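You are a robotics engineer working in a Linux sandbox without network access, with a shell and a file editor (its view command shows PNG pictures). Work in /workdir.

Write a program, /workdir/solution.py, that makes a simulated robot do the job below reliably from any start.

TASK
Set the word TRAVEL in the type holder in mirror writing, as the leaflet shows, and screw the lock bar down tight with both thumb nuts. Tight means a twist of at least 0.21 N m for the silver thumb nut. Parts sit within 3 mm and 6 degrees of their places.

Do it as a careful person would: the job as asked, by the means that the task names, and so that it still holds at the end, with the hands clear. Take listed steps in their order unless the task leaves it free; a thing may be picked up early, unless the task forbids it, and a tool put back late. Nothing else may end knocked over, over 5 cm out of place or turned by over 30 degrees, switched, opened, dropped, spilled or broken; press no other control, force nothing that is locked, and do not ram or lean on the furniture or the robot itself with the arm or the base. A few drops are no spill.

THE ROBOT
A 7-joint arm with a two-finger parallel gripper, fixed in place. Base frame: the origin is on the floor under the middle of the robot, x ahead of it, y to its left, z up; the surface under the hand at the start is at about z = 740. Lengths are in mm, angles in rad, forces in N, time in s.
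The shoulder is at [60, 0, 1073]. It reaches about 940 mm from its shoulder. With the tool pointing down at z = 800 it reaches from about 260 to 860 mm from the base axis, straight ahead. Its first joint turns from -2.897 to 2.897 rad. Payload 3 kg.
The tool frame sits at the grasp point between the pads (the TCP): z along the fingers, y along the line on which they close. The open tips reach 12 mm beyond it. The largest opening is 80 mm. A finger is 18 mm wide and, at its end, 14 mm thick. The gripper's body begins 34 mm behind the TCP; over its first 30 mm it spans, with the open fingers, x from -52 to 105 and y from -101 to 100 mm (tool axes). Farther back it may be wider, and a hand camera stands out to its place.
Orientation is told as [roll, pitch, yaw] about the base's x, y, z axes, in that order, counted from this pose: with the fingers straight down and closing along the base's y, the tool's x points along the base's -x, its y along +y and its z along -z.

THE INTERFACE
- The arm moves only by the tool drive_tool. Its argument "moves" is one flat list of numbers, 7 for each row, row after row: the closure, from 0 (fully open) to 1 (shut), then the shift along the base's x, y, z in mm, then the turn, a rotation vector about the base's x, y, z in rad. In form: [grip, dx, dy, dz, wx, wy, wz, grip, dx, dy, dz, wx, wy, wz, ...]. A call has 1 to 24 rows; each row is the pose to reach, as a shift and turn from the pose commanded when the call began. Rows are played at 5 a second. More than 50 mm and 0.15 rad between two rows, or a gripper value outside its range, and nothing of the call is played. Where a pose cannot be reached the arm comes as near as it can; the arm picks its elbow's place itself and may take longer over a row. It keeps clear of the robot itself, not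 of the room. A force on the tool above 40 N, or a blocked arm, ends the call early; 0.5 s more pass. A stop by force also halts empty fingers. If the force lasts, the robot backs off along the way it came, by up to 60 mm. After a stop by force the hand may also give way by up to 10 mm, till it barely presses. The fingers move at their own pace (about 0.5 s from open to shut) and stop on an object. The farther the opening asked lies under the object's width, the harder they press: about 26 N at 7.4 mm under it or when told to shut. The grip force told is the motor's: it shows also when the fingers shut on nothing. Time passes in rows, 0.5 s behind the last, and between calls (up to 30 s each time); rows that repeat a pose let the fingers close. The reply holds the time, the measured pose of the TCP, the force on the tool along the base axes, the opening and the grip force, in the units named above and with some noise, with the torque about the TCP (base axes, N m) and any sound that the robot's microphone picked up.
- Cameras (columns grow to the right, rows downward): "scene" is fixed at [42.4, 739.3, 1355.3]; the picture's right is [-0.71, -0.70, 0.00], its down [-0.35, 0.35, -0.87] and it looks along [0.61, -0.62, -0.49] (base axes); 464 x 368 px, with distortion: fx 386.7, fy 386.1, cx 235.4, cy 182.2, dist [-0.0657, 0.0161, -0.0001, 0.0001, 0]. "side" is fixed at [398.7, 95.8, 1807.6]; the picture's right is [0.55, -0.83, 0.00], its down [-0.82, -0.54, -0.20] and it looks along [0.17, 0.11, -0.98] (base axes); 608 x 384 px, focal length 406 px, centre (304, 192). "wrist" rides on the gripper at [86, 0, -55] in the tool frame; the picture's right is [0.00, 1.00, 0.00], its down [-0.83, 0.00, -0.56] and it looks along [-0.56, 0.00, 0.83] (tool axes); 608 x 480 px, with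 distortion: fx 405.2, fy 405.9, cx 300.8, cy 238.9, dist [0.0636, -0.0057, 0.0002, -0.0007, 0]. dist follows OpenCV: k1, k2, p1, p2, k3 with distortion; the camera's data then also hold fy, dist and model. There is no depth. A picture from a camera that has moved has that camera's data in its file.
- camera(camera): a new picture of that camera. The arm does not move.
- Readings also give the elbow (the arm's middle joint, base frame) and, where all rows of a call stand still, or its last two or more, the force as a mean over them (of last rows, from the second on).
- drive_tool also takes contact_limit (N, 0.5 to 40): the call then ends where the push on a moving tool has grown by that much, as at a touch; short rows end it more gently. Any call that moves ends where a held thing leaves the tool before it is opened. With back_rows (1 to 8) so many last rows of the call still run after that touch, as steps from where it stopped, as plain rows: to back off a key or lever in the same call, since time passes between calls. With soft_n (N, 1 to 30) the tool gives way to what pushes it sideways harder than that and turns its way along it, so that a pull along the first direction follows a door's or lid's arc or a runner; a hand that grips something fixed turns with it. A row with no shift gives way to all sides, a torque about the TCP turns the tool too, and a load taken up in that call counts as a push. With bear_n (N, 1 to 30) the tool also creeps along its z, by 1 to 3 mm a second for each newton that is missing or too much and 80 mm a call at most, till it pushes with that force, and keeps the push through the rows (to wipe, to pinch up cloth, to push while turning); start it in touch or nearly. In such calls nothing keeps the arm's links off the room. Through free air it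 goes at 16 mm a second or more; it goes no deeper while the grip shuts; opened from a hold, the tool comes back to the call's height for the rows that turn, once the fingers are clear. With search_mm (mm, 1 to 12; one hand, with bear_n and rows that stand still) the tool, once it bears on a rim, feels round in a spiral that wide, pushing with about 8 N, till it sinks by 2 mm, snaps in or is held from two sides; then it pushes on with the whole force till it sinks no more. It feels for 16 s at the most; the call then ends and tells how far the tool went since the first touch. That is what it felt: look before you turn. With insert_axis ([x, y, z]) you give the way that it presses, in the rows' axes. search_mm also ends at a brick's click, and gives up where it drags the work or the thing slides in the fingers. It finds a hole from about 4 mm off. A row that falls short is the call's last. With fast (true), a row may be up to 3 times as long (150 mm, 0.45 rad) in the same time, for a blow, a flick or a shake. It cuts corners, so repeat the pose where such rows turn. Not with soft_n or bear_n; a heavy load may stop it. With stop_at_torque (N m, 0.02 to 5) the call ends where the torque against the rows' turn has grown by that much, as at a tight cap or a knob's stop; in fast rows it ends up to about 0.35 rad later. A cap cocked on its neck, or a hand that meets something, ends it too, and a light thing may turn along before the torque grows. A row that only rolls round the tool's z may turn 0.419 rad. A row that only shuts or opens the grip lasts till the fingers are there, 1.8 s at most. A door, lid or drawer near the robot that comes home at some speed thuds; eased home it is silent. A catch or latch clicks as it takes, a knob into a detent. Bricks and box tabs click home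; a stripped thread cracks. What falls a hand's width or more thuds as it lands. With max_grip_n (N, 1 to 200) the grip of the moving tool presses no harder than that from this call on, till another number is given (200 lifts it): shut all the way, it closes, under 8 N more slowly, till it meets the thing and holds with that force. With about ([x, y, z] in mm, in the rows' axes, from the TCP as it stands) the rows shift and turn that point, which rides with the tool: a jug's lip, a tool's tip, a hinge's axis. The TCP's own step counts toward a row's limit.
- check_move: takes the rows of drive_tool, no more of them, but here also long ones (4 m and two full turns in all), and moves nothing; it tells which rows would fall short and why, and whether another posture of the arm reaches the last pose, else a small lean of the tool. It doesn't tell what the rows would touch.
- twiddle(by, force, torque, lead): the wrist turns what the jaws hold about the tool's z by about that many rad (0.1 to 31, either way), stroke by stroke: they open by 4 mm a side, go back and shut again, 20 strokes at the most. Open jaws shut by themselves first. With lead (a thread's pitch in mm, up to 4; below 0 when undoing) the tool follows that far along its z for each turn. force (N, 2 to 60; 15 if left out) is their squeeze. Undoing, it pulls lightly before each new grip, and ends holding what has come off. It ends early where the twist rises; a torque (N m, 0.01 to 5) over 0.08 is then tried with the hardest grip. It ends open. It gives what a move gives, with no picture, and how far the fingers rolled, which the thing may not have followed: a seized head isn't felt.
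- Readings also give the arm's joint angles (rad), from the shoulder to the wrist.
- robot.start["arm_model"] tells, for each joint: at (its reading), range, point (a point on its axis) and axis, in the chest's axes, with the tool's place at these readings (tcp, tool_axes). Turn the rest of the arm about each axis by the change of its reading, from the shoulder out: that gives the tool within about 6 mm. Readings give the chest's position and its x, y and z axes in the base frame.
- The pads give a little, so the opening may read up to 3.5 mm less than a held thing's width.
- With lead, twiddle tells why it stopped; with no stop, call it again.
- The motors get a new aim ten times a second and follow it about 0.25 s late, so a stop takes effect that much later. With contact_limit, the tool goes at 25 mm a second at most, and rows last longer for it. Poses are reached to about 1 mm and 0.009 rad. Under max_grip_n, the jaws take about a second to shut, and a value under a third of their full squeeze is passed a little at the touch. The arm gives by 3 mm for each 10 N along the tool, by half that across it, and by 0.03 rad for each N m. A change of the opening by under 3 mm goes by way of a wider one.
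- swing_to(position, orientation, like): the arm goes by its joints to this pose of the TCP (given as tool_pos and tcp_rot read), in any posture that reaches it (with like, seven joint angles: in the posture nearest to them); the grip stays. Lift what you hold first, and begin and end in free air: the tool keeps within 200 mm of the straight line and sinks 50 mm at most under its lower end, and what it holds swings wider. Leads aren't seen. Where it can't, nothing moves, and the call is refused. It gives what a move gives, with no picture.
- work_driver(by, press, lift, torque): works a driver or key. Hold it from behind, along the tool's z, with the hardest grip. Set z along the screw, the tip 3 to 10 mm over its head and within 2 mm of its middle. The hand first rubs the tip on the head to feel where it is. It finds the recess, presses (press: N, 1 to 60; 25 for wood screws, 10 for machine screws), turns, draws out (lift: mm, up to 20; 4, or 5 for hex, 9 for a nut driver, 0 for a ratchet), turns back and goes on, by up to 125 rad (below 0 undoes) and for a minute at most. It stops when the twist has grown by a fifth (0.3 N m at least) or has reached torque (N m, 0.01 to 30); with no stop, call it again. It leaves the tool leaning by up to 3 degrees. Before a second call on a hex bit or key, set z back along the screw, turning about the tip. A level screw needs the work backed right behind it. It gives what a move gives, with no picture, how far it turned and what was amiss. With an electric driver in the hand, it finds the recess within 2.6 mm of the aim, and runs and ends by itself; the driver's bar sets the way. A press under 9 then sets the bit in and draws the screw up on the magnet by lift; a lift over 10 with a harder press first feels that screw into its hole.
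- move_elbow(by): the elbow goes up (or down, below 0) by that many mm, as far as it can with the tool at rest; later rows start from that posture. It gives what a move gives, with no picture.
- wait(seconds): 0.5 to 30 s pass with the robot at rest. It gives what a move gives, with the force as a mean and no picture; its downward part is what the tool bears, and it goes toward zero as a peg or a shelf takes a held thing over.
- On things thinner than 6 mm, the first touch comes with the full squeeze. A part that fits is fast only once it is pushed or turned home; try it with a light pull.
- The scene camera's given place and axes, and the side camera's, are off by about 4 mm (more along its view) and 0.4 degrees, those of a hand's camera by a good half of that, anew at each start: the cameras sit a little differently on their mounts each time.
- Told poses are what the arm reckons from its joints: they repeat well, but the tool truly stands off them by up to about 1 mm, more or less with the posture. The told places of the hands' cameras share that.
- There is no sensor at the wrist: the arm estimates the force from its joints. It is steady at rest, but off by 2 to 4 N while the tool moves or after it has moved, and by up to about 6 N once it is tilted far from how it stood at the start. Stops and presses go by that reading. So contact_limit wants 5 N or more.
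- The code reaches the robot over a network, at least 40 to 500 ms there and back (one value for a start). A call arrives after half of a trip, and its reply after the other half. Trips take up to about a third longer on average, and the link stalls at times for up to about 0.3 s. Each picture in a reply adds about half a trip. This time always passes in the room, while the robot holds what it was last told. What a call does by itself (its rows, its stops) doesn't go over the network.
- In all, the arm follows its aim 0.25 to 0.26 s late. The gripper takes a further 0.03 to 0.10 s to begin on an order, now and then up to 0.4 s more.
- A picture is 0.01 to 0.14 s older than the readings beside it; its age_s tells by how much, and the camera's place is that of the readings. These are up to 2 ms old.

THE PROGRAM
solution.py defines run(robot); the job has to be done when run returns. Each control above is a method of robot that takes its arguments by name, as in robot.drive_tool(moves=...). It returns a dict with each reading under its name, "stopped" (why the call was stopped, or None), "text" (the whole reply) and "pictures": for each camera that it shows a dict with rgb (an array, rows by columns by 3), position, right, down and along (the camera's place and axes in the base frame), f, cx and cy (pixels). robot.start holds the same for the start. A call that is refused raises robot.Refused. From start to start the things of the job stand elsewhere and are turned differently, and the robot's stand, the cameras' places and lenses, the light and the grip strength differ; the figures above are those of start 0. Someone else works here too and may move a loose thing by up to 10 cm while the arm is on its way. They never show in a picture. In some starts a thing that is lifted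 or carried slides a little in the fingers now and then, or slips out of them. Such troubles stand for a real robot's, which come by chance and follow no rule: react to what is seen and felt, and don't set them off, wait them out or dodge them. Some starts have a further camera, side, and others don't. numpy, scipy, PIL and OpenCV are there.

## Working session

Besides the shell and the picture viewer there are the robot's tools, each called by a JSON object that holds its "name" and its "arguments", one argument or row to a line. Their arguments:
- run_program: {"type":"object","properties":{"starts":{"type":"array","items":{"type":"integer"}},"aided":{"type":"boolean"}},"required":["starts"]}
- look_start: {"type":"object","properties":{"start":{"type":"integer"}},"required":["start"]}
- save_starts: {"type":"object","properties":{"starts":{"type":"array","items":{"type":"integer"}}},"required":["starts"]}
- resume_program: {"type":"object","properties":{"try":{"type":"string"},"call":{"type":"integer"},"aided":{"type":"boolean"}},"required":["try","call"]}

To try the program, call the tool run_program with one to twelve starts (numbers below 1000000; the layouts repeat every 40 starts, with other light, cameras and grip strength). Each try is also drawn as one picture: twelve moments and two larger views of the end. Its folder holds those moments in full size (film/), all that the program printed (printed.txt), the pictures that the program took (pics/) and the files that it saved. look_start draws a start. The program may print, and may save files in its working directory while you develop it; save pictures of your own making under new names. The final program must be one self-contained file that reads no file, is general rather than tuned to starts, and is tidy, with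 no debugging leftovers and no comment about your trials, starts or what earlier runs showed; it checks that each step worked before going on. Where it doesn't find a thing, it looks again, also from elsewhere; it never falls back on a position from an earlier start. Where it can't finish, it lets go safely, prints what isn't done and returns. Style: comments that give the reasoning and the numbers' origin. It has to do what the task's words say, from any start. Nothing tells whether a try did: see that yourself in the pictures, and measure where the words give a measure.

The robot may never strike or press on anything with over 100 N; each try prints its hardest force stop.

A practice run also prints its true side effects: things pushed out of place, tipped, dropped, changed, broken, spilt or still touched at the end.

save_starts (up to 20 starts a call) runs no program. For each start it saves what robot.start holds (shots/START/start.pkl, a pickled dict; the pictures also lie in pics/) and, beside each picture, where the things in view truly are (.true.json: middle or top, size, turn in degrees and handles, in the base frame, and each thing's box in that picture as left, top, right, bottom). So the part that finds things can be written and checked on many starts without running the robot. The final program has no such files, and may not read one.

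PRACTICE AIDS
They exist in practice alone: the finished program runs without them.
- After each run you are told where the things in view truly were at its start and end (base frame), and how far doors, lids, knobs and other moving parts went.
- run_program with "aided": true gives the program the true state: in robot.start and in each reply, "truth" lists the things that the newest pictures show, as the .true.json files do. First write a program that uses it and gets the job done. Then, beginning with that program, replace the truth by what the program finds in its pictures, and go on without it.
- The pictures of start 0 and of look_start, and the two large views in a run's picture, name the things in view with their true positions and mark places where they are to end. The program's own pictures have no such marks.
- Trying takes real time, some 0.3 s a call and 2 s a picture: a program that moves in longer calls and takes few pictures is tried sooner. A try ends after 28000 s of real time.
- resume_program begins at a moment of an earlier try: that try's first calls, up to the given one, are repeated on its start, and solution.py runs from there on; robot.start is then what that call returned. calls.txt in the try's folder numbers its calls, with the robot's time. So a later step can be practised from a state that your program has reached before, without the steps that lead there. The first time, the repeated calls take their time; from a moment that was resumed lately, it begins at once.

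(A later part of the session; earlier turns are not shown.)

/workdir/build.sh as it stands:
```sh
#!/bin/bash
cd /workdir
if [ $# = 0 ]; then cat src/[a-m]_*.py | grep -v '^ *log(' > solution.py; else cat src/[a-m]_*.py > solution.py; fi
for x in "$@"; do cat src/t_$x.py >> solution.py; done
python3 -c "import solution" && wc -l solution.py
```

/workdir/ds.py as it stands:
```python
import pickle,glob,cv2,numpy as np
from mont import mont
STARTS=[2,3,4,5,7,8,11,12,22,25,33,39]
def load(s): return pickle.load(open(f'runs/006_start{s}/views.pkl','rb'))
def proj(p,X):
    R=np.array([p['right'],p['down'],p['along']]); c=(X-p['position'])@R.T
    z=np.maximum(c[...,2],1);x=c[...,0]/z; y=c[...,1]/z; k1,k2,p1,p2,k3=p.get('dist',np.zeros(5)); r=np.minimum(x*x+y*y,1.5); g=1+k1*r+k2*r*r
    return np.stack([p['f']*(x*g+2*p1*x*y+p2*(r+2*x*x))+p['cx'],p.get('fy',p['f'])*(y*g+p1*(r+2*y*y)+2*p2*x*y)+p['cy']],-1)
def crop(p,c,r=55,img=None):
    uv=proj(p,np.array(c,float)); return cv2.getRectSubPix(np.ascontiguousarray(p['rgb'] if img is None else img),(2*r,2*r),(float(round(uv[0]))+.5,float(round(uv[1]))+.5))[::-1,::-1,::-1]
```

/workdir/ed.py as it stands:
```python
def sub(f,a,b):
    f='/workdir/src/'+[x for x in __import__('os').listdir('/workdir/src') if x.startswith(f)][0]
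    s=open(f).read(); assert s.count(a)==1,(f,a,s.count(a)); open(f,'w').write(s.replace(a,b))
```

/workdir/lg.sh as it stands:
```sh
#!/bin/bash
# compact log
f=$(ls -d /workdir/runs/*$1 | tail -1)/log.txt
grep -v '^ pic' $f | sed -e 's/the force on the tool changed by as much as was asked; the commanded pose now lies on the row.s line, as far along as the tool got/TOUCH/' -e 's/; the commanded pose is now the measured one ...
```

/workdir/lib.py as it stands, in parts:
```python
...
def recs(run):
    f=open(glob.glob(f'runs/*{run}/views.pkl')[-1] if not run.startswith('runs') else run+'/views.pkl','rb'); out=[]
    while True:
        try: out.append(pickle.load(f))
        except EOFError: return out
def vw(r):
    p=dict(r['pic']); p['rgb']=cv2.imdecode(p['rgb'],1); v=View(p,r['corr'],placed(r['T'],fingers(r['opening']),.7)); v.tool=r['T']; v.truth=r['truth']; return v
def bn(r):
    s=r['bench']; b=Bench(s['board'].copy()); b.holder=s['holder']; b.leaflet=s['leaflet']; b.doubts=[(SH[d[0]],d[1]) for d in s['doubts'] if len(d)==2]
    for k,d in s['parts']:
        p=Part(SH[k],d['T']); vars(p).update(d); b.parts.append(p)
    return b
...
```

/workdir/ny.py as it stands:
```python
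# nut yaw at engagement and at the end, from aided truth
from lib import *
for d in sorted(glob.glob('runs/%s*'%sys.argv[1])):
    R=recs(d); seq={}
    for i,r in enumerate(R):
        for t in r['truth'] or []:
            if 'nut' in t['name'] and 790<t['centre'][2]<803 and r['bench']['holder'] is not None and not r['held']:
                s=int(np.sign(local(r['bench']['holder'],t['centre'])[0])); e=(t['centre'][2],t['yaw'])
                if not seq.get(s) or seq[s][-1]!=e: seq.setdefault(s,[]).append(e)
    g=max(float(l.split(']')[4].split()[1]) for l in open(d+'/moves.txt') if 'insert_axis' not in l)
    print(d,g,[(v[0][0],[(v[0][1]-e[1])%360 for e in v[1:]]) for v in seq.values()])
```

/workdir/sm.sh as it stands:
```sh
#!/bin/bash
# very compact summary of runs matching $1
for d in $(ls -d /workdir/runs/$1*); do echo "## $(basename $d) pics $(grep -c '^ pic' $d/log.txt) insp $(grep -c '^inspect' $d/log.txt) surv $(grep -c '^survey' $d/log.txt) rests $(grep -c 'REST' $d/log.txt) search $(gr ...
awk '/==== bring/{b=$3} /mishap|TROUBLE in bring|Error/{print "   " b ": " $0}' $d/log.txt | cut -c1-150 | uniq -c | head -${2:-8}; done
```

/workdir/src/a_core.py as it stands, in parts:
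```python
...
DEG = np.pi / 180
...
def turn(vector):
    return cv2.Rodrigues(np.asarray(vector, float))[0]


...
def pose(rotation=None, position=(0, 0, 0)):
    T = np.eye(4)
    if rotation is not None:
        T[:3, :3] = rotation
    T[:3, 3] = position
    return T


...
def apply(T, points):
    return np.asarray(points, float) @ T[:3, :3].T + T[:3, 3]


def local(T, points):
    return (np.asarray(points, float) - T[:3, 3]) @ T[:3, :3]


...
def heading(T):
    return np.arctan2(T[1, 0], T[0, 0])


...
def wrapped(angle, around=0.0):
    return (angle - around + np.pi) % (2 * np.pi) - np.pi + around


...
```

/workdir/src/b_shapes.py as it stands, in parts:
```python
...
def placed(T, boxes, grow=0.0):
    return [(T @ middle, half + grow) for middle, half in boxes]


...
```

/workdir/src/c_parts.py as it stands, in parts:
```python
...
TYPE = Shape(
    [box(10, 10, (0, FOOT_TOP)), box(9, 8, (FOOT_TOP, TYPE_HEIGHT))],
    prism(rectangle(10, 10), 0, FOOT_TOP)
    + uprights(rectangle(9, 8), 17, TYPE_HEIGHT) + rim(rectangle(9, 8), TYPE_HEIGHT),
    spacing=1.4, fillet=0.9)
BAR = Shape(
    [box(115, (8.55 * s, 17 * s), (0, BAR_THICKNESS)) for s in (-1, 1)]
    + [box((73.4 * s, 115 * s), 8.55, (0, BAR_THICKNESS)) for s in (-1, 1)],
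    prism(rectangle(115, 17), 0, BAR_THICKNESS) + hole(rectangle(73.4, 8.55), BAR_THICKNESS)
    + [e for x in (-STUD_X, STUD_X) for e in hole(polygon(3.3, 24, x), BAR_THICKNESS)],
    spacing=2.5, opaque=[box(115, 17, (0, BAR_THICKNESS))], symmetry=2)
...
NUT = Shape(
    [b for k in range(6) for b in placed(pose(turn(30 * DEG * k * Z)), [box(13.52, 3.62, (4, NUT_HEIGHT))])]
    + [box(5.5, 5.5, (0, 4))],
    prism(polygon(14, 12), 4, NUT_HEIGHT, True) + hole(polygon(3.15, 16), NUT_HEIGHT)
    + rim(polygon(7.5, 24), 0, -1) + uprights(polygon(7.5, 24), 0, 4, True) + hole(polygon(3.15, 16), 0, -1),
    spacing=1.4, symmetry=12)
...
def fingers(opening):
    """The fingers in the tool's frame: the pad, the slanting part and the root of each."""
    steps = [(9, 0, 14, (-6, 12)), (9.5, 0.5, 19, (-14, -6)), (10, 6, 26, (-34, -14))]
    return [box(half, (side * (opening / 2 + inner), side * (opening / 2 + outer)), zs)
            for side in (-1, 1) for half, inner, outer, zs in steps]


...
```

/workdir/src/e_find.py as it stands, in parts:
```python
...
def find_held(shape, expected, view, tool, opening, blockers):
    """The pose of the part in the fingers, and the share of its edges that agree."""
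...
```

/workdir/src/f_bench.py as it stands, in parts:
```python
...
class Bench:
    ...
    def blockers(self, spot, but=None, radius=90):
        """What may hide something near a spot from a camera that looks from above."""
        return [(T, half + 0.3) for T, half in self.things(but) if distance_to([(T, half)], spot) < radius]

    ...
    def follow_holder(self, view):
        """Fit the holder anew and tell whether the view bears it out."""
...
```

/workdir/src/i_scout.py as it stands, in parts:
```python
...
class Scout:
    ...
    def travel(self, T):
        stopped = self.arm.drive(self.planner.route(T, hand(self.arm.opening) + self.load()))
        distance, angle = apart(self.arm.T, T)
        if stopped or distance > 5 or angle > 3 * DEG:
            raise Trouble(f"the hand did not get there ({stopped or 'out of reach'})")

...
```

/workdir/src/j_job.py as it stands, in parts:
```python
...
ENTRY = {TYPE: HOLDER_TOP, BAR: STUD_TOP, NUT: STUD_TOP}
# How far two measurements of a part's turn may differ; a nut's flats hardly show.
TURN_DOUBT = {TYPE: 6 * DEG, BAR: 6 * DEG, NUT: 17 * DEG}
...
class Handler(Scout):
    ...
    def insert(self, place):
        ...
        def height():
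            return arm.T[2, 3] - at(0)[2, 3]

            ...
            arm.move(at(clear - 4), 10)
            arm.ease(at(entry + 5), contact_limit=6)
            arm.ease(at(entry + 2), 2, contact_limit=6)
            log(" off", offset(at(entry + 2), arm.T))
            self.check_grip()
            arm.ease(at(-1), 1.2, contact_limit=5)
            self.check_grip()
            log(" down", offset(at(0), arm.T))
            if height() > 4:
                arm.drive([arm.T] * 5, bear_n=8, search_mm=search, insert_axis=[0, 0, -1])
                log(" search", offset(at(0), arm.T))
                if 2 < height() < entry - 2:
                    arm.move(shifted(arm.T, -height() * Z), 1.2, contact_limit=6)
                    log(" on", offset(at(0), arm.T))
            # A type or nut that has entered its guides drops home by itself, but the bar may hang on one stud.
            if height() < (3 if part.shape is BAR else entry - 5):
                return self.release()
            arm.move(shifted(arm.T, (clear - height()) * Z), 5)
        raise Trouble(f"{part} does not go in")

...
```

{"name": "run_program", "arguments": {
  "starts": [40,47,49,50,53,54,55,61,62,64,67,68],
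  "aided": true
}}

```text
start 40: the program ran to its end; ended at 1515 s after 858 calls; force stops 0; side effects: none; picture: runs/034_start40/film.png
truly, at the start (base frame, mm): brass letter v type middle [478.0, 125.0, 750.0], turned 176.0 degrees; brass letter e type middle [794.0, 444.0, 769.0], turned -8.0 degrees; brass letter t type middle [710.0, 503.0, 769.0], turned -132.0 degrees; brass letter a type middle [792.0, 250.0, 769.0], turned -177.0 degrees; brass letter l type middle [710.0, -46.0, 769.0], turned -63.0 degrees; brass letter r type middle [754.0, 71.0, 769.0], turned -175.0 degrees; lock bar middle [725.0, 220.0, 765.0], turned -90.0 degrees; silver thumb nut middle [716.0, 372.0, 757.0], turned 150.0 degrees; silver thumb nut middle [786.0, -2.0, 757.0], turned -173.0 degrees; brass letter f type middle [655.0, 30.0, 769.0], turned -90.0 degrees; type holder middle [615.0, 220.0, 776.0], turned -90.0 degrees; green project board middle [655.0, 220.0, 751.0], turned -90.0 degrees
truly, at the end (base frame, mm): brass letter v type middle [612.0, 232.0, 783.0], turned -90.0 degrees; brass letter e type middle [612.0, 256.0, 783.0], turned -90.0 degrees; brass letter t type middle [612.0, 159.0, 783.0], turned -90.0 degrees; brass letter a type middle [612.0, 207.0, 783.0], turned -90.0 degrees; brass letter l type middle [612.0, 280.0, 783.0], turned -90.0 degrees; brass letter r type middle [612.0, 183.0, 783.0], turned -90.0 degrees; lock bar middle [612.0, 219.0, 783.0], turned -90.0 degrees; silver thumb nut middle [612.0, 120.0, 793.0], turned 116.0 degrees; silver thumb nut middle [613.0, 320.0, 793.0], turned 141.0 degrees; type holder middle [612.0, 220.0, 776.0], turned -90.0 degrees; green project board middle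 [655.0, 220.0, 751.0], turned -90.0 degrees; brass letter f type middle [655.0, 30.0, 769.0], turned -90.0 degrees; brass letter k type middle [585.0, 470.0, 769.0], turned -90.0 degrees; journal title leaflet middle [917.0, 186.0, 873.0], turned -90.0 degrees
A thumb nut is down on the bar and bears a twist of 0.28 N m.
A thumb nut is down on the bar and bears a twist of 0.28 N m.
TRAVEL is set, and both thumb nuts hold the lock bar down tight.

start 47: the program ran to its end; ended at 1596 s after 900 calls; force stops 0; side effects: none; picture: runs/034_start47/film.png
truly, at the start (base frame, mm): brass letter v type middle [544.0, 254.0, 769.0], turned -135.0 degrees; brass letter e type middle [784.0, 4.0, 769.0], turned -163.0 degrees; brass letter t type middle [534.0, 151.0, 769.0], turned -162.0 degrees; brass letter a type middle [672.0, -120.0, 769.0], turned 93.0 degrees; brass letter l type middle [846.0, -123.0, 750.0], turned -176.0 degrees; brass letter r type middle [527.0, 44.0, 769.0], turned -146.0 degrees; lock bar middle [725.0, 120.0, 765.0], turned -90.0 degrees; silver thumb nut middle [782.0, 145.0, 757.0], turned 102.0 degrees; silver thumb nut middle [605.0, -156.0, 757.0], turned 104.0 degrees; brass letter f type middle [655.0, -70.0, 769.0], turned -90.0 degrees
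truly, at the end (base frame, mm): brass letter v type middle [613.0, 133.0, 783.0], turned -89.0 degrees; brass letter e type middle [613.0, 157.0, 783.0], turned -89.0 degrees; brass letter t type middle [614.0, 59.0, 783.0], turned -89.0 degrees; brass letter a type middle [613.0, 108.0, 783.0], turned -89.0 degrees; brass letter l type middle [613.0, 182.0, 783.0], turned -89.0 degrees; brass letter r type middle [614.0, 84.0, 783.0], turned -89.0 degrees; lock bar middle [613.0, 121.0, 783.0], turned -89.0 degrees; silver thumb nut middle [612.0, 220.0, 793.0], turned 90.0 degrees; silver thumb nut middle [614.0, 20.0, 793.0], turned 23.0 degrees; type holder middle [613.0, 120.0, 776.0], turned -89.0 degrees; green project board middle [656.0, 120.0, 751.0], turned -90.0 degrees; brass letter f type middle [656.0, -70.0, 769.0], turned -90.0 degrees; brass letter k type middle [586.0, 370.0, 769.0], turned -90.0 degrees; journal title leaflet middle [924.0, 121.0, 873.0], turned -91.0 degrees
A thumb nut is down on the bar and bears a twist of 0.28 N m.
A thumb nut is down on the bar and bears a twist of 0.28 N m.
TRAVEL is set, and both thumb nuts hold the lock bar down tight.

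start 49: the program ran to its end; ended at 1311 s after 820 calls; force stops 0; side effects: none; picture: runs/034_start49/film.png
truly, at the start (base frame, mm): brass letter v type middle [568.0, 176.0, 769.0], turned 117.0 degrees; brass letter e type middle [601.0, 66.0, 769.0], turned 161.0 degrees; brass letter t type middle [767.0, 277.0, 769.0], turned 81.0 degrees; brass letter a type middle [730.0, 165.0, 769.0], turned 18.0 degrees; brass letter l type middle [712.0, -163.0, 769.0], turned 37.0 degrees; brass letter r type middle [524.0, 89.0, 750.0], turned -4.0 degrees; lock bar middle [775.0, 120.0, 765.0], turned -90.0 degrees; silver thumb nut middle [664.0, 447.0, 757.0], turned 1.0 degrees; silver thumb nut middle [578.0, -126.0, 757.0], turned 16.0 degrees; brass letter k type middle [635.0, 370.0, 769.0], turned -90.0 degrees; type holder middle [665.0, 120.0, 776.0], turned -90.0 degrees
truly, at the end (base frame, mm): brass letter v type middle [665.0, 132.0, 783.0], turned -90.0 degrees; brass letter e type middle [665.0, 157.0, 783.0], turned -90.0 degrees; brass letter t type middle [665.0, 59.0, 783.0], turned -90.0 degrees; brass letter a type middle [665.0, 108.0, 783.0], turned -90.0 degrees; brass letter l type middle [665.0, 181.0, 783.0], turned -90.0 degrees; brass letter r type middle [665.0, 83.0, 783.0], turned -90.0 degrees; lock bar middle [665.0, 121.0, 783.0], turned -90.0 degrees; silver thumb nut middle [665.0, 20.0, 793.0], turned -51.0 degrees; silver thumb nut middle [665.0, 220.0, 793.0], turned -54.0 degrees; type holder middle [665.0, 120.0, 776.0], turned -90.0 degrees; green project board middle [706.0, 120.0, 751.0], turned -90.0 degrees; brass letter f type middle [706.0, -70.0, 769.0], turned -90.0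 degrees; brass letter k type middle [636.0, 370.0, 769.0], turned -90.0 degrees; journal title leaflet middle [968.0, 145.0, 873.0], turned -91.0 degrees
A thumb nut is down on the bar and bears a twist of 0.28 N m.
A thumb nut is down on the bar and bears a twist of 0.28 N m.
TRAVEL is set, and both thumb nuts hold the lock bar down tight.

start 50: the program ran to its end; ended at 1559 s after 846 calls; force stops 1, the hardest at 40 N; side effects: none; picture: runs/034_start50/film.png
truly, at the start (base frame, mm): brass letter v type middle [537.0, 64.0, 759.0], turned 27.0 degrees; brass letter e type middle [598.0, 130.0, 769.0], turned -162.0 degrees; brass letter t type middle [527.0, 307.0, 750.0], turned -90.0 degrees; brass letter a type middle [761.0, -87.0, 769.0], turned -47.0 degrees; brass letter l type middle [537.0, 4.0, 759.0], turned -5.0 degrees; brass letter r type middle [815.0, 20.0, 769.0], turned -176.0 degrees; lock bar middle [775.0, 70.0, 765.0], turned -90.0 degrees; silver thumb nut middle [681.0, 283.0, 757.0], turned 160.0 degrees; silver thumb nut middle [731.0, -263.0, 757.0], turned -97.0 degrees; brass letter k type middle [635.0, 320.0, 769.0], turned -90.0 degrees; type holder middle [665.0, 70.0, 776.0], turned -90.0 degrees
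truly, at the end (base frame, mm): brass letter v type middle [664.0, 82.0, 783.0], turned -90.0 degrees; brass letter e type middle [664.0, 106.0, 783.0], turned -90.0 degrees; brass letter t type middle [664.0, 8.0, 783.0], turned -90.0 degrees; brass letter a type middle [664.0, 57.0, 783.0], turned -90.0 degrees; brass letter l type middle [664.0, 131.0, 783.0], turned -90.0 degrees; brass letter r type middle [664.0, 33.0, 783.0], turned -90.0 degrees; lock bar middle [664.0, 69.0, 783.0], turned -90.0 degrees; silver thumb nut middle [664.0, -31.0, 793.0], turned 98.0 degrees; silver thumb nut middle [664.0, 169.0, 793.0], turned -59.0 degrees; type holder middle [664.0, 69.0, 776.0], turned -90.0 degrees; green project board middle [705.0, 70.0, 751.0], turned -90.0 degrees; brass letter f type middle [705.0, -120.0, 769.0], turned -90.0 degrees; brass letter k type middle [636.0, 320.0, 769.0], turned -90.0 degrees; journal title leaflet middle [973.0, 75.0, 873.0], turned -89.0 degrees
A thumb nut is down on the bar and bears a twist of 0.28 N m.
A thumb nut is down on the bar and bears a twist of 0.28 N m.
TRAVEL is set, and both thumb nuts hold the lock bar down tight.

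start 53: the program ran to its end; ended at 1473 s after 833 calls; force stops 0; side effects: none; picture: runs/034_start53/film.png
truly, at the start (base frame, mm): brass letter v type middle [485.0, -260.0, 769.0], turned -136.0 degrees; brass letter e type middle [640.0, -217.0, 769.0], turned -62.0 degrees; brass letter t type middle [766.0, -135.0, 769.0], turned -129.0 degrees; brass letter a type middle [418.0, -583.0, 769.0], turned -161.0 degrees; brass letter l type middle [294.0, -597.0, 769.0], turned 50.0 degrees; brass letter r type middle [425.0, -654.0, 769.0], turned -44.0 degrees; lock bar middle [597.0, -428.0, 765.0], turned -135.0 degrees; silver thumb nut middle [779.0, -286.0, 757.0], turned 33.0 degrees; silver thumb nut middle [600.0, -518.0, 757.0], turned -71.0 degrees; brass letter k type middle [675.0, -152.0, 769.0], turned -135.0 degrees
truly, at the end (base frame, mm): brass letter v type middle [528.0, -341.0, 783.0], turned -135.0 degrees; brass letter e type middle [545.0, -324.0, 783.0], turned -135.0 degrees; brass letter t type middle [476.0, -394.0, 783.0], turned -135.0 degrees; brass letter a type middle [510.0, -359.0, 783.0], turned -135.0 degrees; brass letter l type middle [562.0, -307.0, 783.0], turned -135.0 degrees; brass letter r type middle [493.0, -377.0, 783.0], turned -135.0 degrees; lock bar middle [519.0, -350.0, 783.0], turned -135.0 degrees; silver thumb nut middle [449.0, -421.0, 793.0], turned -7.0 degrees; silver thumb nut middle [590.0, -280.0, 793.0], turned -80.0 degrees; type holder middle [519.0, -350.0, 776.0], turned -135.0 degrees; green project board middle [549.0, -379.0, 751.0], turned -135.0 degrees; brass letter f type middle [415.0, -514.0, 769.0], turned -135.0 degrees; brass letter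 k type middle [676.0, -153.0, 769.0], turned -135.0 degrees; journal title leaflet middle [735.0, -566.0, 873.0], turned -135.0 degrees
A thumb nut is down on the bar and bears a twist of 0.28 N m.
A thumb nut is down on the bar and bears a twist of 0.25 N m.
TRAVEL is set, and both thumb nuts hold the lock bar down tight.

start 54: the program ran to its end; ended at 1221 s after 800 calls; force stops 0; side effects: none; picture: runs/034_start54/film.png
truly, at the start (base frame, mm): brass letter v type middle [588.0, 348.0, 769.0], turned -174.0 degrees; brass letter e type middle [574.0, 198.0, 769.0], turned -58.0 degrees; brass letter t type middle [677.0, 450.0, 769.0], turned 71.0 degrees; brass letter a type middle [578.0, -68.0, 769.0], turned 120.0 degrees; brass letter l type middle [710.0, -57.0, 769.0], turned -11.0 degrees; brass letter r type middle [633.0, -139.0, 769.0], turned -148.0 degrees; lock bar middle [775.0, 170.0, 765.0], turned -90.0 degrees; silver thumb nut middle [811.0, 420.0, 757.0], turned 174.0 degrees; silver thumb nut middle [781.0, -138.0, 757.0], turned -114.0 degrees; brass letter f type middle [705.0, -20.0, 769.0], turned -90.0 degrees; type holder middle [665.0, 170.0, 776.0], turned -90.0 degrees; green project board middle [705.0, 170.0, 751.0], turned -90.0 degrees
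truly, at the end (base frame, mm): brass letter v type middle [666.0, 183.0, 783.0], turned -90.0 degrees; brass letter e type middle [666.0, 207.0, 783.0], turned -90.0 degrees; brass letter t type middle [666.0, 110.0, 783.0], turned -90.0 degrees; brass letter a type middle [666.0, 159.0, 783.0], turned -90.0 degrees; brass letter l type middle [666.0, 232.0, 783.0], turned -90.0 degrees; brass letter r type middle [666.0, 134.0, 783.0], turned -90.0 degrees; lock bar middle [666.0, 170.0, 783.0], turned -90.0 degrees; silver thumb nut middle [666.0, 271.0, 793.0], turned -65.0 degrees; silver thumb nut middle [666.0, 71.0, 793.0], turned -145.0 degrees; type holder middle [666.0, 171.0, 776.0], turned -90.0 degrees; green project board middle [706.0, 171.0, 751.0], turned -90.0 degrees; brass letter f type middle [706.0, -19.0, 769.0], turned -90.0 degrees; brass letter k type middle [636.0, 421.0, 769.0], turned -90.0 degrees; journal title leaflet middle [971.0, 162.0, 873.0], turned -92.0 degrees
A thumb nut is down on the bar and bears a twist of 0.28 N m.
A thumb nut is down on the bar and bears a twist of 0.28 N m.
TRAVEL is set, and both thumb nuts hold the lock bar down tight.

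start 55: the program ran to its end; ended at 1455 s after 845 calls; force stops 0; side effects: none; picture: runs/034_start55/film.png
truly, at the start (base frame, mm): brass letter v type middle [594.0, 70.0, 769.0], turned 123.0 degrees; brass letter e type middle [724.0, 69.0, 769.0], turned -178.0 degrees; brass letter t type middle [549.0, 277.0, 759.0], turned 24.0 degrees; brass letter a type middle [522.0, 120.0, 750.0], turned 77.0 degrees; brass letter l type middle [836.0, 20.0, 769.0], turned 152.0 degrees; brass letter r type middle [608.0, -223.0, 769.0], turned -34.0 degrees; lock bar middle [775.0, 70.0, 765.0], turned -90.0 degrees; silver thumb nut middle [787.0, 236.0, 757.0], turned -134.0 degrees; silver thumb nut middle [577.0, -32.0, 757.0], turned -129.0 degrees; type holder middle [665.0, 70.0, 776.0], turned -90.0 degrees; green project board middle [705.0, 70.0, 751.0], turned -90.0 degrees; brass letter f type middle [705.0, -120.0, 769.0], turned -90.0 degrees; brass letter k type middle [635.0, 320.0, 769.0], turned -90.0 degrees
truly, at the end (base frame, mm): brass letter v type middle [662.0, 83.0, 783.0], turned -89.0 degrees; brass letter e type middle [662.0, 107.0, 783.0], turned -89.0 degrees; brass letter t type middle [664.0, 10.0, 783.0], turned -89.0 degrees; brass letter a type middle [663.0, 58.0, 783.0], turned -89.0 degrees; brass letter l type middle [662.0, 132.0, 783.0], turned -89.0 degrees; brass letter r type middle [663.0, 34.0, 783.0], turned -89.0 degrees; lock bar middle [662.0, 70.0, 783.0], turned -89.0 degrees; silver thumb nut middle [665.0, -30.0, 793.0], turned -143.0 degrees; silver thumb nut middle [661.0, 170.0, 793.0], turned -144.0 degrees; type holder middle [663.0, 70.0, 776.0], turned -89.0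 degrees; green project board middle [705.0, 70.0, 751.0], turned -90.0 degrees; brass letter f type middle [705.0, -120.0, 769.0], turned -90.0 degrees; brass letter k type middle [635.0, 320.0, 769.0], turned -90.0 degrees; journal title leaflet middle [978.0, 49.0, 873.0], turned -89.0 degrees
A thumb nut is down on the bar and bears a twist of 0.28 N m.
A thumb nut is down on the bar and bears a twist of 0.28 N m.
TRAVEL is set, and both thumb nuts hold the lock bar down tight.

start 61: the program ran to its end; ended at 1336 s after 844 calls; force stops 0; side effects: none; picture: runs/034_start61/film.png
truly, at the start (base frame, mm): brass letter v type middle [523.0, 358.0, 769.0], turned 75.0 degrees; brass letter e type middle [492.0, 419.0, 769.0], turned -165.0 degrees; brass letter t type middle [218.0, 601.0, 750.0], turned -129.0 degrees; brass letter a type middle [723.0, 292.0, 769.0], turned -138.0 degrees; brass letter l type middle [744.0, 342.0, 769.0], turned 47.0 degrees; brass letter r type middle [672.0, 466.0, 769.0], turned 0.0 degrees; lock bar middle [569.0, 598.0, 765.0], turned -45.0 degrees; silver thumb nut middle [399.0, 805.0, 757.0], turned 16.0 degrees; silver thumb nut middle [622.0, 277.0, 757.0], turned -92.0 degrees; brass letter k type middle [293.0, 675.0, 769.0], turned -45.0 degrees
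truly, at the end (base frame, mm): brass letter v type middle [483.0, 528.0, 783.0], turned -45.0 degrees; brass letter e type middle [465.0, 545.0, 783.0], turned -45.0 degrees; brass letter t type middle [535.0, 476.0, 783.0], turned -45.0 degrees; brass letter a type middle [499.0, 511.0, 783.0], turned -45.0 degrees; brass letter l type middle [448.0, 563.0, 783.0], turned -46.0 degrees; brass letter r type middle [517.0, 493.0, 783.0], turned -45.0 degrees; lock bar middle [492.0, 519.0, 783.0], turned -45.0 degrees; silver thumb nut middle [421.0, 591.0, 793.0], turned 51.0 degrees; silver thumb nut middle [562.0, 449.0, 793.0], turned -156.0 degrees; type holder middle [491.0, 520.0, 776.0], turned -45.0 degrees; green project board middle [519.0, 548.0, 751.0], turned -45.0 degrees; brass letter f type middle [654.0, 413.0, 769.0], turned -45.0 degrees; brass letter k type middle [293.0, 675.0, 769.0], turned -45.0 degrees; journal title leaflet middle [739.0, 712.0, 873.0], turned -45.0 degrees
A thumb nut is down on the bar and bears a twist of 0.28 N m.
A thumb nut is down on the bar and bears a twist of 0.28 N m.
TRAVEL is set, and both thumb nuts hold the lock bar down tight.

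start 62: the program ran to its end; ended at 1562 s after 885 calls; force stops 0; side effects: none; picture: runs/034_start62/film.png
truly, at the start (base frame, mm): brass letter v type middle [875.0, 294.0, 769.0], turned 119.0 degrees; brass letter e type middle [693.0, 399.0, 769.0], turned -175.0 degrees; brass letter t type middle [621.0, 230.0, 769.0], turned 119.0 degrees; brass letter a type middle [725.0, -90.0, 769.0], turned 92.0 degrees; brass letter l type middle [781.0, 127.0, 769.0], turned 176.0 degrees; brass letter r type middle [621.0, 5.0, 769.0], turned 57.0 degrees; lock bar middle [825.0, 220.0, 765.0], turned -90.0 degrees; silver thumb nut middle [884.0, 174.0, 757.0], turned -142.0 degrees; silver thumb nut middle [666.0, -107.0, 757.0], turned -127.0 degrees
truly, at the end (base frame, mm): brass letter v type middle [721.0, 236.0, 783.0], turned -92.0 degrees; brass letter e type middle [721.0, 260.0, 783.0], turned -92.0 degrees; brass letter t type middle [718.0, 162.0, 783.0], turned -92.0 degrees; brass letter a type middle [720.0, 211.0, 783.0], turned -92.0 degrees; brass letter l type middle [723.0, 285.0, 783.0], turned -92.0 degrees; brass letter r type middle [719.0, 187.0, 783.0], turned -92.0 degrees; lock bar middle [720.0, 223.0, 783.0], turned -92.0 degrees; silver thumb nut middle [724.0, 324.0, 793.0], turned -60.0 degrees; silver thumb nut middle [717.0, 124.0, 793.0], turned 147.0 degrees; type holder middle [720.0, 224.0, 776.0], turned -92.0 degrees; green project board middle [758.0, 221.0, 751.0], turned -90.0 degrees; brass letter f type middle [757.0, 31.0, 769.0], turned -90.0 degrees; brass letter k type middle [688.0, 471.0, 769.0], turned -90.0 degrees; journal title leaflet middle [1019.0, 296.0, 873.0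], turned -91.0 degrees
A thumb nut is down on the bar and bears a twist of 0.28 N m.
A thumb nut is down on the bar and bears a twist of 0.28 N m.
TRAVEL is set, and both thumb nuts hold the lock bar down tight.

start 64: the program ran to its end; ended at 1502 s after 867 calls; force stops 0; side effects: none; picture: runs/034_start64/film.png
truly, at the start (base frame, mm): brass letter v type middle [665.0, 390.0, 769.0], turned 28.0 degrees; brass letter e type middle [718.0, 217.0, 769.0], turned 32.0 degrees; brass letter t type middle [594.0, 350.0, 769.0], turned -32.0 degrees; brass letter a type middle [529.0, -74.0, 750.0], turned -155.0 degrees; brass letter l type middle [581.0, -166.0, 769.0], turned -122.0 degrees; brass letter r type middle [784.0, -72.0, 769.0], turned -178.0 degrees; lock bar middle [775.0, 70.0, 765.0], turned -90.0 degrees; silver thumb nut middle [589.0, 28.0, 757.0], turned 128.0 degrees; silver thumb nut middle [825.0, 58.0, 757.0], turned 79.0 degrees; type holder middle [665.0, 70.0, 776.0], turned -90.0 degrees; brass letter f type middle [705.0, -120.0, 769.0], turned -90.0 degrees; green project board middle [705.0, 70.0, 751.0], turned -90.0 degrees
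truly, at the end (base frame, mm): brass letter v type middle [667.0, 83.0, 783.0], turned -90.0 degrees; brass letter e type middle [667.0, 108.0, 783.0], turned -90.0 degrees; brass letter t type middle [667.0, 10.0, 783.0], turned -90.0 degrees; brass letter a type middle [666.0, 59.0, 783.0], turned -90.0 degrees; brass letter l type middle [666.0, 132.0, 783.0], turned -90.0 degrees; brass letter r type middle [667.0, 34.0, 783.0], turned -90.0 degrees; lock bar middle [666.0, 70.0, 783.0], turned -90.0 degrees; silver thumb nut middle [666.0, -29.0, 793.0], turned 104.0 degrees; silver thumb nut middle [666.0, 171.0, 793.0], turned 54.0 degrees; type holder middle [666.0, 71.0, 776.0], turned -90.0 degrees; green project board middle [707.0, 71.0, 751.0], turned -90.0 degrees; brass letter f type middle [707.0, -119.0, 769.0], turned -90.0 degrees; brass letter k type middle [637.0, 321.0, 769.0], turned -90.0 degrees; journal title leaflet middle [974.0, 137.0, 873.0], turned -91.0 degrees
A thumb nut is down on the bar and bears a twist of 0.25 N m.
A thumb nut is down on the bar and bears a twist of 0.25 N m.
TRAVEL is set, and both thumb nuts hold the lock bar down tight.

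start 67: the program ran to its end; ended at 1525 s after 925 calls; force stops 0; side effects: none; picture: runs/034_start67/film.png
truly, at the start (base frame, mm): brass letter v type middle [536.0, 226.0, 769.0], turned -177.0 degrees; brass letter e type middle [769.0, 314.0, 769.0], turned -101.0 degrees; brass letter t type middle [629.0, 497.0, 750.0], turned -8.0 degrees; brass letter a type middle [521.0, 21.0, 769.0], turned 130.0 degrees; brass letter l type middle [537.0, -182.0, 769.0], turned -118.0 degrees; brass letter r type middle [529.0, 125.0, 769.0], turned 179.0 degrees; lock bar middle [725.0, 120.0, 765.0], turned -90.0 degrees; silver thumb nut middle [680.0, 370.0, 757.0], turned -24.0 degrees; silver thumb nut middle [727.0, -201.0, 757.0], turned 108.0 degrees; type holder middle [615.0, 120.0, 776.0], turned -90.0 degrees; green project board middle [655.0, 120.0, 751.0], turned -90.0 degrees; brass letter f type middle [655.0, -70.0, 769.0], turned -90.0 degrees; brass letter k type middle [585.0, 370.0, 769.0], turned -90.0 degrees
truly, at the end (base frame, mm): brass letter v type middle [616.0, 132.0, 783.0], turned -90.0 degrees; brass letter e type middle [616.0, 157.0, 783.0], turned -90.0 degrees; brass letter t type middle [617.0, 59.0, 783.0], turned -90.0 degrees; brass letter a type middle [616.0, 108.0, 783.0], turned -90.0 degrees; brass letter l type middle [616.0, 181.0, 783.0], turned -90.0 degrees; brass letter r type middle [616.0, 84.0, 783.0], turned -90.0 degrees; lock bar middle [616.0, 120.0, 783.0], turned -89.0 degrees; silver thumb nut middle [616.0, 20.0, 793.0], turned -90.0 degrees; silver thumb nut middle [615.0, 220.0, 793.0], turned 102.0 degrees; type holder middle [616.0, 120.0, 776.0], turned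 -90.0 degrees; green project board middle [656.0, 120.0, 751.0], turned -90.0 degrees; brass letter f type middle [656.0, -70.0, 769.0], turned -90.0 degrees; brass letter k type middle [586.0, 370.0, 769.0], turned -90.0 degrees; journal title leaflet middle [919.0, 121.0, 873.0], turned -92.0 degrees
A thumb nut is down on the bar and bears a twist of 0.28 N m.
A thumb nut is down on the bar and bears a twist of 0.25 N m.
TRAVEL is set, and both thumb nuts hold the lock bar down tight.

start 68: the program ran to its end; ended at 1433 s after 861 calls; force stops 0; side effects: none; picture: runs/034_start68/film.png
truly, at the start (base frame, mm): brass letter v type middle [468.0, 233.0, 750.0], turned -5.0 degrees; brass letter e type middle [786.0, 153.0, 769.0], turned -3.0 degrees; brass letter t type middle [571.0, 224.0, 769.0], turned 58.0 degrees; brass letter a type middle [677.0, -264.0, 769.0], turned -59.0 degrees; brass letter l type middle [538.0, 93.0, 769.0], turned 51.0 degrees; brass letter r type middle [525.0, 9.0, 769.0], turned -130.0 degrees; lock bar middle [725.0, 70.0, 765.0], turned -90.0 degrees; silver thumb nut middle [579.0, 378.0, 757.0], turned -46.0 degrees; silver thumb nut middle [520.0, -59.0, 757.0], turned 36.0 degrees; brass letter k type middle [585.0, 320.0, 769.0], turned -90.0 degrees; type holder middle [615.0, 70.0, 776.0], turned -90.0 degrees
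truly, at the end (base frame, mm): brass letter v type middle [614.0, 82.0, 783.0], turned -90.0 degrees; brass letter e type middle [614.0, 107.0, 783.0], turned -90.0 degrees; brass letter t type middle [614.0, 10.0, 783.0], turned -90.0 degrees; brass letter a type middle [614.0, 58.0, 783.0], turned -90.0 degrees; brass letter l type middle [614.0, 131.0, 783.0], turned -90.0 degrees; brass letter r type middle [614.0, 34.0, 783.0], turned -90.0 degrees; lock bar middle [614.0, 70.0, 783.0], turned -90.0 degrees; silver thumb nut middle [614.0, 171.0, 793.0], turned -53.0 degrees; silver thumb nut middle [614.0, -29.0, 793.0], turned -27.0 degrees; type holder middle [614.0, 71.0, 776.0], turned -90.0 degrees; green project board middle [655.0, 70.0, 751.0], turned -90.0 degrees; brass letter f type middle [655.0, -120.0, 769.0], turned -90.0 degrees; brass letter k type middle [585.0, 320.0, 769.0], turned -90.0 degrees; journal title leaflet middle [925.0, 48.0, 873.0], turned -92.0 degrees
A thumb nut is down on the bar and bears a twist of 0.28 N m.
A thumb nut is down on the bar and bears a twist of 0.28 N m.
TRAVEL is set, and both thumb nuts hold the lock bar down tight.
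```

```bash
cd /workdir; ./sm.sh 034 | sed 's/; the commanded pose is now the measured one//; s/the hand did not get there//'; python ny.py 034; grep -B7 -A4 "passed its limit" runs/034_start50/log.txt | cut -c1-330
```

```text
## 034_start40 pics 72 insp 10 surv 1 rests 3 search 4 strokes 82 cpu 80.80
## 034_start47 pics 74 insp 8 surv 1 rests 2 search 6 strokes 82 cpu 80.86
      1    bar: mishap: the bar does not go in
## 034_start49 pics 61 insp 5 surv 1 rests 2 search 6 strokes 82 cpu 67.11
## 034_start50 pics 68 insp 7 surv 1 rests 2 search 4 strokes 82 cpu 72.45
      1    nut: mishap:  (stopped in row 8: the held thing left the tool)
## 034_start53 pics 61 insp 3 surv 1 rests 0 search 4 strokes 84 cpu 54.72
      1    bar: mishap: the bar does not go in
## 034_start54 pics 57 insp 3 surv 1 rests 1 search 2 strokes 82 cpu 64.45
      1    V: mishap: the grip on type V failed
## 034_start55 pics 69 insp 8 surv 1 rests 2 search 6 strokes 82 cpu 73.77
## 034_start61 pics 67 insp 7 surv 1 rests 3 search 0 strokes 82 cpu 76.71
## 034_start62 pics 70 insp 4 surv 1 rests 2 search 5 strokes 84 cpu 81.64
      1    R: mishap:  (stopped in row 2: the held thing left the tool)
      1    V: mishap:  (stopped in row 9: the held thing left the tool)
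      1    nut: mishap: the nut slid sideways between the fingers
## 034_start64 pics 69 insp 8 surv 1 rests 2 search 0 strokes 87 cpu 75.19
      1    E: mishap:  (stopped in row 1: the held thing left the tool)
## 034_start67 pics 85 insp 14 surv 1 rests 4 search 4 strokes 82 cpu 89.50
      1    V: mishap:  (stopped in row 16: the held thing left the tool)
## 034_start68 pics 68 insp 6 surv 1 rests 2 search 3 strokes 82 cpu 75.22
      1    T: mishap:  (stopped in row 3: the held thing left the tool)
      1    nut: mishap: the grip on the nut failed
runs/034_start40 28.9 [(799.0, [80.0]), (799.0, [75.0])]
runs/034_start47 40.7 [(799.0, [83.0]), (799.0, [85.0])]
runs/034_start49 36.7 [(799.0, [73.0]), (799.0, [76.0])]
runs/034_start50 31.8 [(799.0, [76.0, 75.0]), (799.0, [84.0])]
runs/034_start53 25.0 [(799.0, [68.0, 67.0]), (799.0, [72.0])]
runs/034_start54 36.6 [(799.0, [70.0]), (799.0, [80.0])]
runs/034_start55 43.9 [(799.0, [70.0, 69.0, 68.0]), (799.0, [69.0])]
runs/034_start61 28.9 [(799.0, [74.0]), (799.0, [78.0])]
runs/034_start62 23.1 [(799.0, [69.0, 71.0]), (799.0, [74.0, 75.0])]
runs/034_start64 24.9 [(799.0, [69.0]), (799.0, [73.0])]
runs/034_start67 22.9 [(799.0, [67.0]), (799.0, [71.0])]
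runs/034_start68 42.4 [(799.0, [73.0, 72.0]), (799.0, [68.0])]
 update [52] 0.8s ['bar@[774.9  69.9 764.8] t0 y-90 s0.0'] [] doubts []
 pic 53 #272
hold [-0.169  0.22   1.382 -0.001 -0.001 -0.002] 0.64 opening 33.6
holder [ 0.739  0.208  0.312 -0.     0.     0.003] 0.76
 off [ 0.213  0.21   0.165  0.006 -0.001 -0.006]
  #276 drive_tool {'contact_limit': 5} | stopped in row 7: the force on the tool changed by as much as was asked; the commanded pose now lies on the row's line, as far along as the tool got | time: 573.0 ; tool_pos: [664.9, 68.9, 812.4] ; ft_force: [-2.1, -1.2, 4.3] ; torque: [0.14, -0.14, 0.15] ; gripper_width: 33.6 ; grasp_for
 down [  0.14   -0.11  -20.734   0.006  -0.001  -0.006]
  #277 drive_tool {'bear_n': 8, 'search_mm': 3, 'insert_axis': [0, 0, -1]} | stopped in row 5: the force on the tool passed its limit at 40 N (the readings are from after the stop); the commanded pose is now the measured one | time: 575.7 ; tool_pos: [665.2, 69.3, 792.7] ; ft_force: [-0.8, 0.8, 1.0] ; mean force: [-0.87, -0.21, 
 search [-0.185 -0.394 -1.033  0.001  0.002 -0.003]
 pic 54 #281
holder [-0.696  0.062 -0.203 -0.    -0.    -0.002] 0.91
 in_place the bar [-0.83  -0.117 -0.656  0.     0.     0.002] 0.99 
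```

```bash
cd /workdir && for s in 47 53 55; do echo "### $s"; ./lg.sh 034_start$s 420 | awk '/bring bar/{f=1} /bring nut/{f=0} f' | grep -v "update\| off\|contact_limit" | sed 's/drive_tool.*-1\]} |//; s/; torque.*//; s/stopped in row 5: //; s/| time.*ft_force/ F/' | cut -c1-150; done
```

```text
### 47
==== bring bar
plan 0.1s bar@[726. 120.2 765.8] t0 y-90 s0.0 k 1040 final at [ 0. 0. 10.5] lean 0->0 cost 0.4 [596.233 0.67 -1.392]
hold [ 0.239 -0.63 -0.155 -0.003 0.002 0.001] 0.56 opening 33.4
holder [ 0.069 0.263 0.211 -0. 0. 0.002] 0.81
 down [-0.333 -0.088 -3.202 -0.005 0.003 0.008]
hold [ 0.031 0.083 -0.127 0. 0. -0.001] 0.63 opening 33.4
holder [ 0.011 0.184 -0.085 -0. -0. -0. ] 0.8
 down [ -0.214 -0.159 -22.614 0.002 0.003 -0.002]
 #295  it sank and bears again, or is held from two sides  F: [0.2, -0.7, -1.2] ; mean force: [0.3, 0.5, 4.69] 
 search [ -0.871 -0.309 -14.809 -0.011 0.042 0.009]
 on [-0.713 -0.529 -4.108 -0.011 0.04 0.007]
hold [-0.156 0.042 -0.233 -0. 0.001 -0.002] 0.64 opening 33.4
holder [-0.029 -0.044 0.003 0. 0. -0.002] 0.84
 down [ 0.356 -0.42 -4.145 0.004 -0.001 0.001]
 #305  None  F: [0.7, 1.8, 6.2] ; mean force: [1.53, -0.14, 6.25] 
 search [-1.152 1.375 -3.649 -0.005 0.004 0.011]
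 on [-1.055 1.775 -3.753 -0.009 0.011 0.013]
hold [ 0.048 -0.232 0.164 -0.001 -0.001 -0.008] 0.68 opening 33.4
holder [ 0.248 -1.235 0.17 0. 0. -0.001] 0.84
 down [ -0.125 -0.537 -21.211 -0.001 0.005 -0.001]
 #315  None  F: [-5.1, -9.3, 6.7] ; mean force: [0.07, -1.05, 6.06] 
 search [-1.832 0.716 -3.211 -0.004 0.005 -0.019]
 on [-1.831 1.016 -3.214 -0.006 0.005 -0.019]
mishap: the bar does not go in
hold [ 0.718 0.078 -0.083 -0. 0.002 0.009] 0.84 opening 33.4
plan 0.1s bar@[728.1 122.4 765.2] t0 y-90 s0.0 k 1040 final at [ 0. 0. 10.5] lean 0->0 cost 0.7 [598.681 0.675 -1.391]
hold [-0.868 -1.171 -0.133 0.001 0.001 -0.002] 0.72 opening 33.4
holder [ 0.279 -1.11 0.225 -0. 0. 0.009] 0.89
 down [ 0.102 -0.622 -22.316 0.002 0.001 0.005]
 #351  it sank and bears again, or is held from two sides  F: [1.2, 0.4, -0.3] ; mean force: [1.06, -0.4, 4.81] 
 search [-1.28 0.183 -2.815 -0.001 -0.001 -0.002]
 on [-0.98 0.187 -2.815 -0.001 -0.001 -0.002]
holder [-0.703 -0.124 -0.318 0. 0. -0. ] 0.93
 in_place the bar [-0.257 -0.183 -0.125 -0. 0.002 0.001] 0.99 
### 53
==== bring bar
plan 0.1s bar@[ 596.7 -428.5 762.7] t0 y-135 s0.0 k 1040 final at [ 0. 0. 10.5] lean 0->0 cost 1.1 [606.351 0.69 -1.459]
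hold [ 0.17 -0.133 0.216 0.001 -0. -0.001] 0.74 opening 33.7
holder [ 0.79 0.477 0.421 -0. -0. 0.001] 0.93
 down [ 0.085 -0.505 -22.16 0.001 -0.001 0.003]
 #210  it sank and bears again, or is held from two sides  F: [2.3, -0.5, 1.8] ; mean force: [0.53, 1.18, 5.87] 
 search [-1.508 0.352 -3.054 0.001 0.004 0.006]
 on [-1.507 0.21 -3.055 0.001 0.004 0.006]
hold [-0.171 0.455 -0.449 0. 0.003 -0.002] 0.72 opening 33.7
holder [ 0.01 -0.314 0.17 0. 0. -0.001] 0.91
 down [ -0.243 -0.435 -22.14 -0.003 -0.004 0.005]
 #220  it sank and bears again, or is held from two sides  F: [1.0, -0.3, 1.3] ; mean force: [1.26, 0.33, 6.05] 
 search [-0.443 0.78 -3.535 0. 0.015 -0.001]
 on [-0.655 0.709 -3.535 0. 0.015 -0.001]
hold [ 0.011 -0.164 -0.248 0.001 0.003 -0.001] 0.67 opening 33.7
holder [ 0.34 0.024 0.244 -0. -0. 0. ] 0.96
 down [-0.585 -0.267 -3.342 0.001 0.001 -0.002]
hold [ 0.154 -0.165 0.025 0.001 0.002 -0. ] 0.73 opening 33.7
holder [-0.065 0.246 -0.226 0. 0. 0.001] 0.93
 down [-0.313 -0.108 -3.543 0.003 -0.007 -0.002]
mishap: the bar does not go in
hold [-0.089 -0.591 0.231 -0. 0.002 0.002] 0.86 opening 33.7
inspect
plan 0.1s bar@[ 272.5 -528.8 751.8] t0 y-165 s0.0 k 1041 final at [ 0. 0. 13.5] lean 0->0 cost 3.7 [493.04 0.428 -1.457]
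hold [-0.281 -0.681 -0.183 -0.001 0.003 0.002] 0.69 opening 33.3
holder [-0.219 -0.078 -0.232 0. -0. -0.001] 0.88
 down [ -0.56 -0.399 -22.344 0.002 0. -0.004]
 #278  it sank and bears again, or is held from two sides  F: [1.7, 0.2, 1.1] ; mean force: [2.36, 0.95, 5.83] 
 search [-1.79 0.28 -0.336 0. -0.024 0.002]
holder [-1.011 -0.321 -0.217 -0. 0. -0.002] 0.88
 in_place the bar [-0.426 -0.219 0.024 0. 0.005 0.001] 0.99 
### 55
==== bring bar
plan 0.1s bar@[774.4 71. 764.2] t0 y-90 s0.0 k 1040 final at [ 0. 0. 10.5] lean 0->0 cost 0.5 [636.959 0.775 -1.471]
hold [ 0.141 -0.317 1.648 0.001 -0. -0.001] 0.61 opening 33.2
holder [ 0.744 -0.516 0.507 -0. -0. -0.001] 0.9
 down [-0.214 0.288 -1.113 0. -0.001 -0. ]
holder [-0.016 -0.097 0.253 0. 0. -0.001] 0.9
 in_place the bar [-0.171 -0.284 -0.865 0. 0.006 -0.001] 0.99 
```

```bash
cd /workdir && cat > bt.py <<'E'
# true vs believed offset of held bar relative to holder at each hold picture
from lib import *
import io,contextlib
for d in sorted(sum([glob.glob(f'runs/{a}*') for a in sys.argv[1:]],[])):
    R=recs(d)
    for k,r in enumerate(R):
        if r['held'] and r['held'][1]=='bar':
            tr={t['name']:t for t in r['truth']}
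            if 'lock bar' not in tr or 'type holder' not in tr: continue
            if k==0: print(tr['lock bar'])
            v=vw(r); b=bn(r); T=r['T']
            P,ag=find_held(BAR,T@r['held'][2],v,T,r['opening'],b.blockers(T[:3,3]))
            v.fingers=placed(T,fingers(r['opening']),2.)+placed(P,BAR.boxes,1.2)
            with contextlib.redirect_stdout(io.StringIO()): b.follow_holder(v)
            m=local(b.holder,apply(P,BAR.middle)); yaw=(wrapped(2*(heading(P)-heading(b.holder)))/2)/DEG
            tb,th=tr['lock bar'],tr['type holder']
            H=pose(turn(th['yaw']*DEG*Z),[*th['centre'][:2],750]); tm=local(H,tb['centre']); ty=(tb['yaw']-th['yaw']+90)%180-90
            if abs(m[1])<10: print(d[5:],k,'bel',m,round(yaw,2),'err',m-tm,round(yaw-ty,2),'tilt',tb['tilt'],round(ag,2),flush=True)
E
python bt.py 034; python - <<'E'
from lib import *
r=recs('034_start47')[20]; print(r['truth'][0])
E
```

```text
034_start40 60 bel [-0.6  -0.77 65.04] 0.01 err [-0.6   0.23 -0.96] 0.01 tilt 0 0.73
034_start47 54 bel [ 0.32  0.72 65.7 ] -0.4 err [ 0.32 -0.28 -0.3 ] -0.4 tilt 0 0.56
034_start47 55 bel [-0.38  0.44 65.02] 0.24 err [0.62 0.44 0.02] -0.76 tilt 1 0.63
034_start47 56 bel [-0.2   0.79 65.45] 0.18 err [-0.2  -0.21 -0.55] 0.18 tilt 1 0.64
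034_start47 57 bel [ 0.2   1.64 64.11] 0.27 err [-0.8   0.64 -0.89] -0.73 tilt 1 0.68
034_start47 62 bel [-1.02  2.14 65.02] -0.69 err [-0.08 -0.88 -0.98] 0.31 tilt 0 0.72
034_start49 49 bel [-1.55  0.28 64.48] -0.2 err [-1.55 -0.72 -0.52] -0.2 tilt 0 0.74
034_start50 53 bel [-1.79  0.29 63.53] -0.18 err [-0.79  0.29 -2.47] -0.18 tilt 0 0.64
034_start53 39 bel [-1.15  0.3  64.46] -0.16 err [-0.45 -0.41 -0.54] -0.16 tilt 0 0.74
034_start53 40 bel [ 0.11  0.29 65.24] 0.25 err [-0.6  -0.41 -0.76] 0.25 tilt 1 0.72
034_start53 41 bel [ 0.16 -0.25 65.14] 0.13 err [-1.25 -0.25 -0.86] 0.13 tilt 1 0.67
034_start53 42 bel [ 0.22 -0.5  65.14] 0.1 err [-1.19 -0.5  -0.86] 0.1 tilt 1 0.73
034_start53 49 bel [-0.02  0.8  65.44] 0.25 err [-1.43 -0.61 -0.56] 0.25 tilt 0 0.69
034_start54 41 bel [-0.27  0.07 64.27] -0.05 err [-1.27  0.07 -0.73] -0.05 tilt 0 0.82
034_start55 55 bel [-0.22  1.03 62.81] 0.0 err [-1.22  0.03 -2.19] 0.0 tilt 0 0.61
034_start61 51 bel [-0.91 -0.01 64.77] 0.15 err [-1.61 -0.72 -1.23] 0.15 tilt 0 0.73
034_start62 49 bel [-0.73  1.16 64.69] 0.0 err [-0.73  0.16 -1.31] 0.0 tilt 0 0.6
034_start64 57 bel [-0.66  0.4  64.78] -0.14 err [-0.66 -0.6  -0.22] -0.14 tilt 0 0.64
034_start67 73 bel [-1.66  0.53 64.42] 0.11 err [-1.66  0.53 -0.58] 0.11 tilt 0 0.75
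034_start68 53 bel [-1.91  0.95 61.08] 0.02 err [-1.91 -0.05 -0.92] 0.02 tilt 0 0.68
{'name': 'brass letter v type', 'centre': [544.0, 254.0, 769.0], 'size': [20.0, 20.0, 38.0], 'yaw': -135.0, 'tilt': 0, 'foot_top_z': [750.0, 788.0]}
```

```bash
cd /workdir && cat > q.py <<'E'
from ed import sub
sub('j_','''            if height() > 4:
''','''            if height() > CAUGHT[part.shape]:
''')
sub('j_','''            # A type or nut that has entered its guides drops home by itself, but the bar may hang on one stud.
            if height() < (3 if part.shape is BAR else entry - 5):
''','''            # A type or nut that has entered its guides drops home by itself.
            if height() < (CAUGHT[BAR] if part.shape is BAR else entry - 5):
''')
sub('j_','''# How far two measurements''','''# A part that stops this far over its place has caught. Heights are known to about 3 mm,
# and the middle of a bar that hangs on one stud stands 11 mm high.
CAUGHT = {TYPE: 4, BAR: 7, NUT: 4}
# How far two measurements''')
E
python q.py; ./build.sh dev
```

```text
2135 solution.py
```

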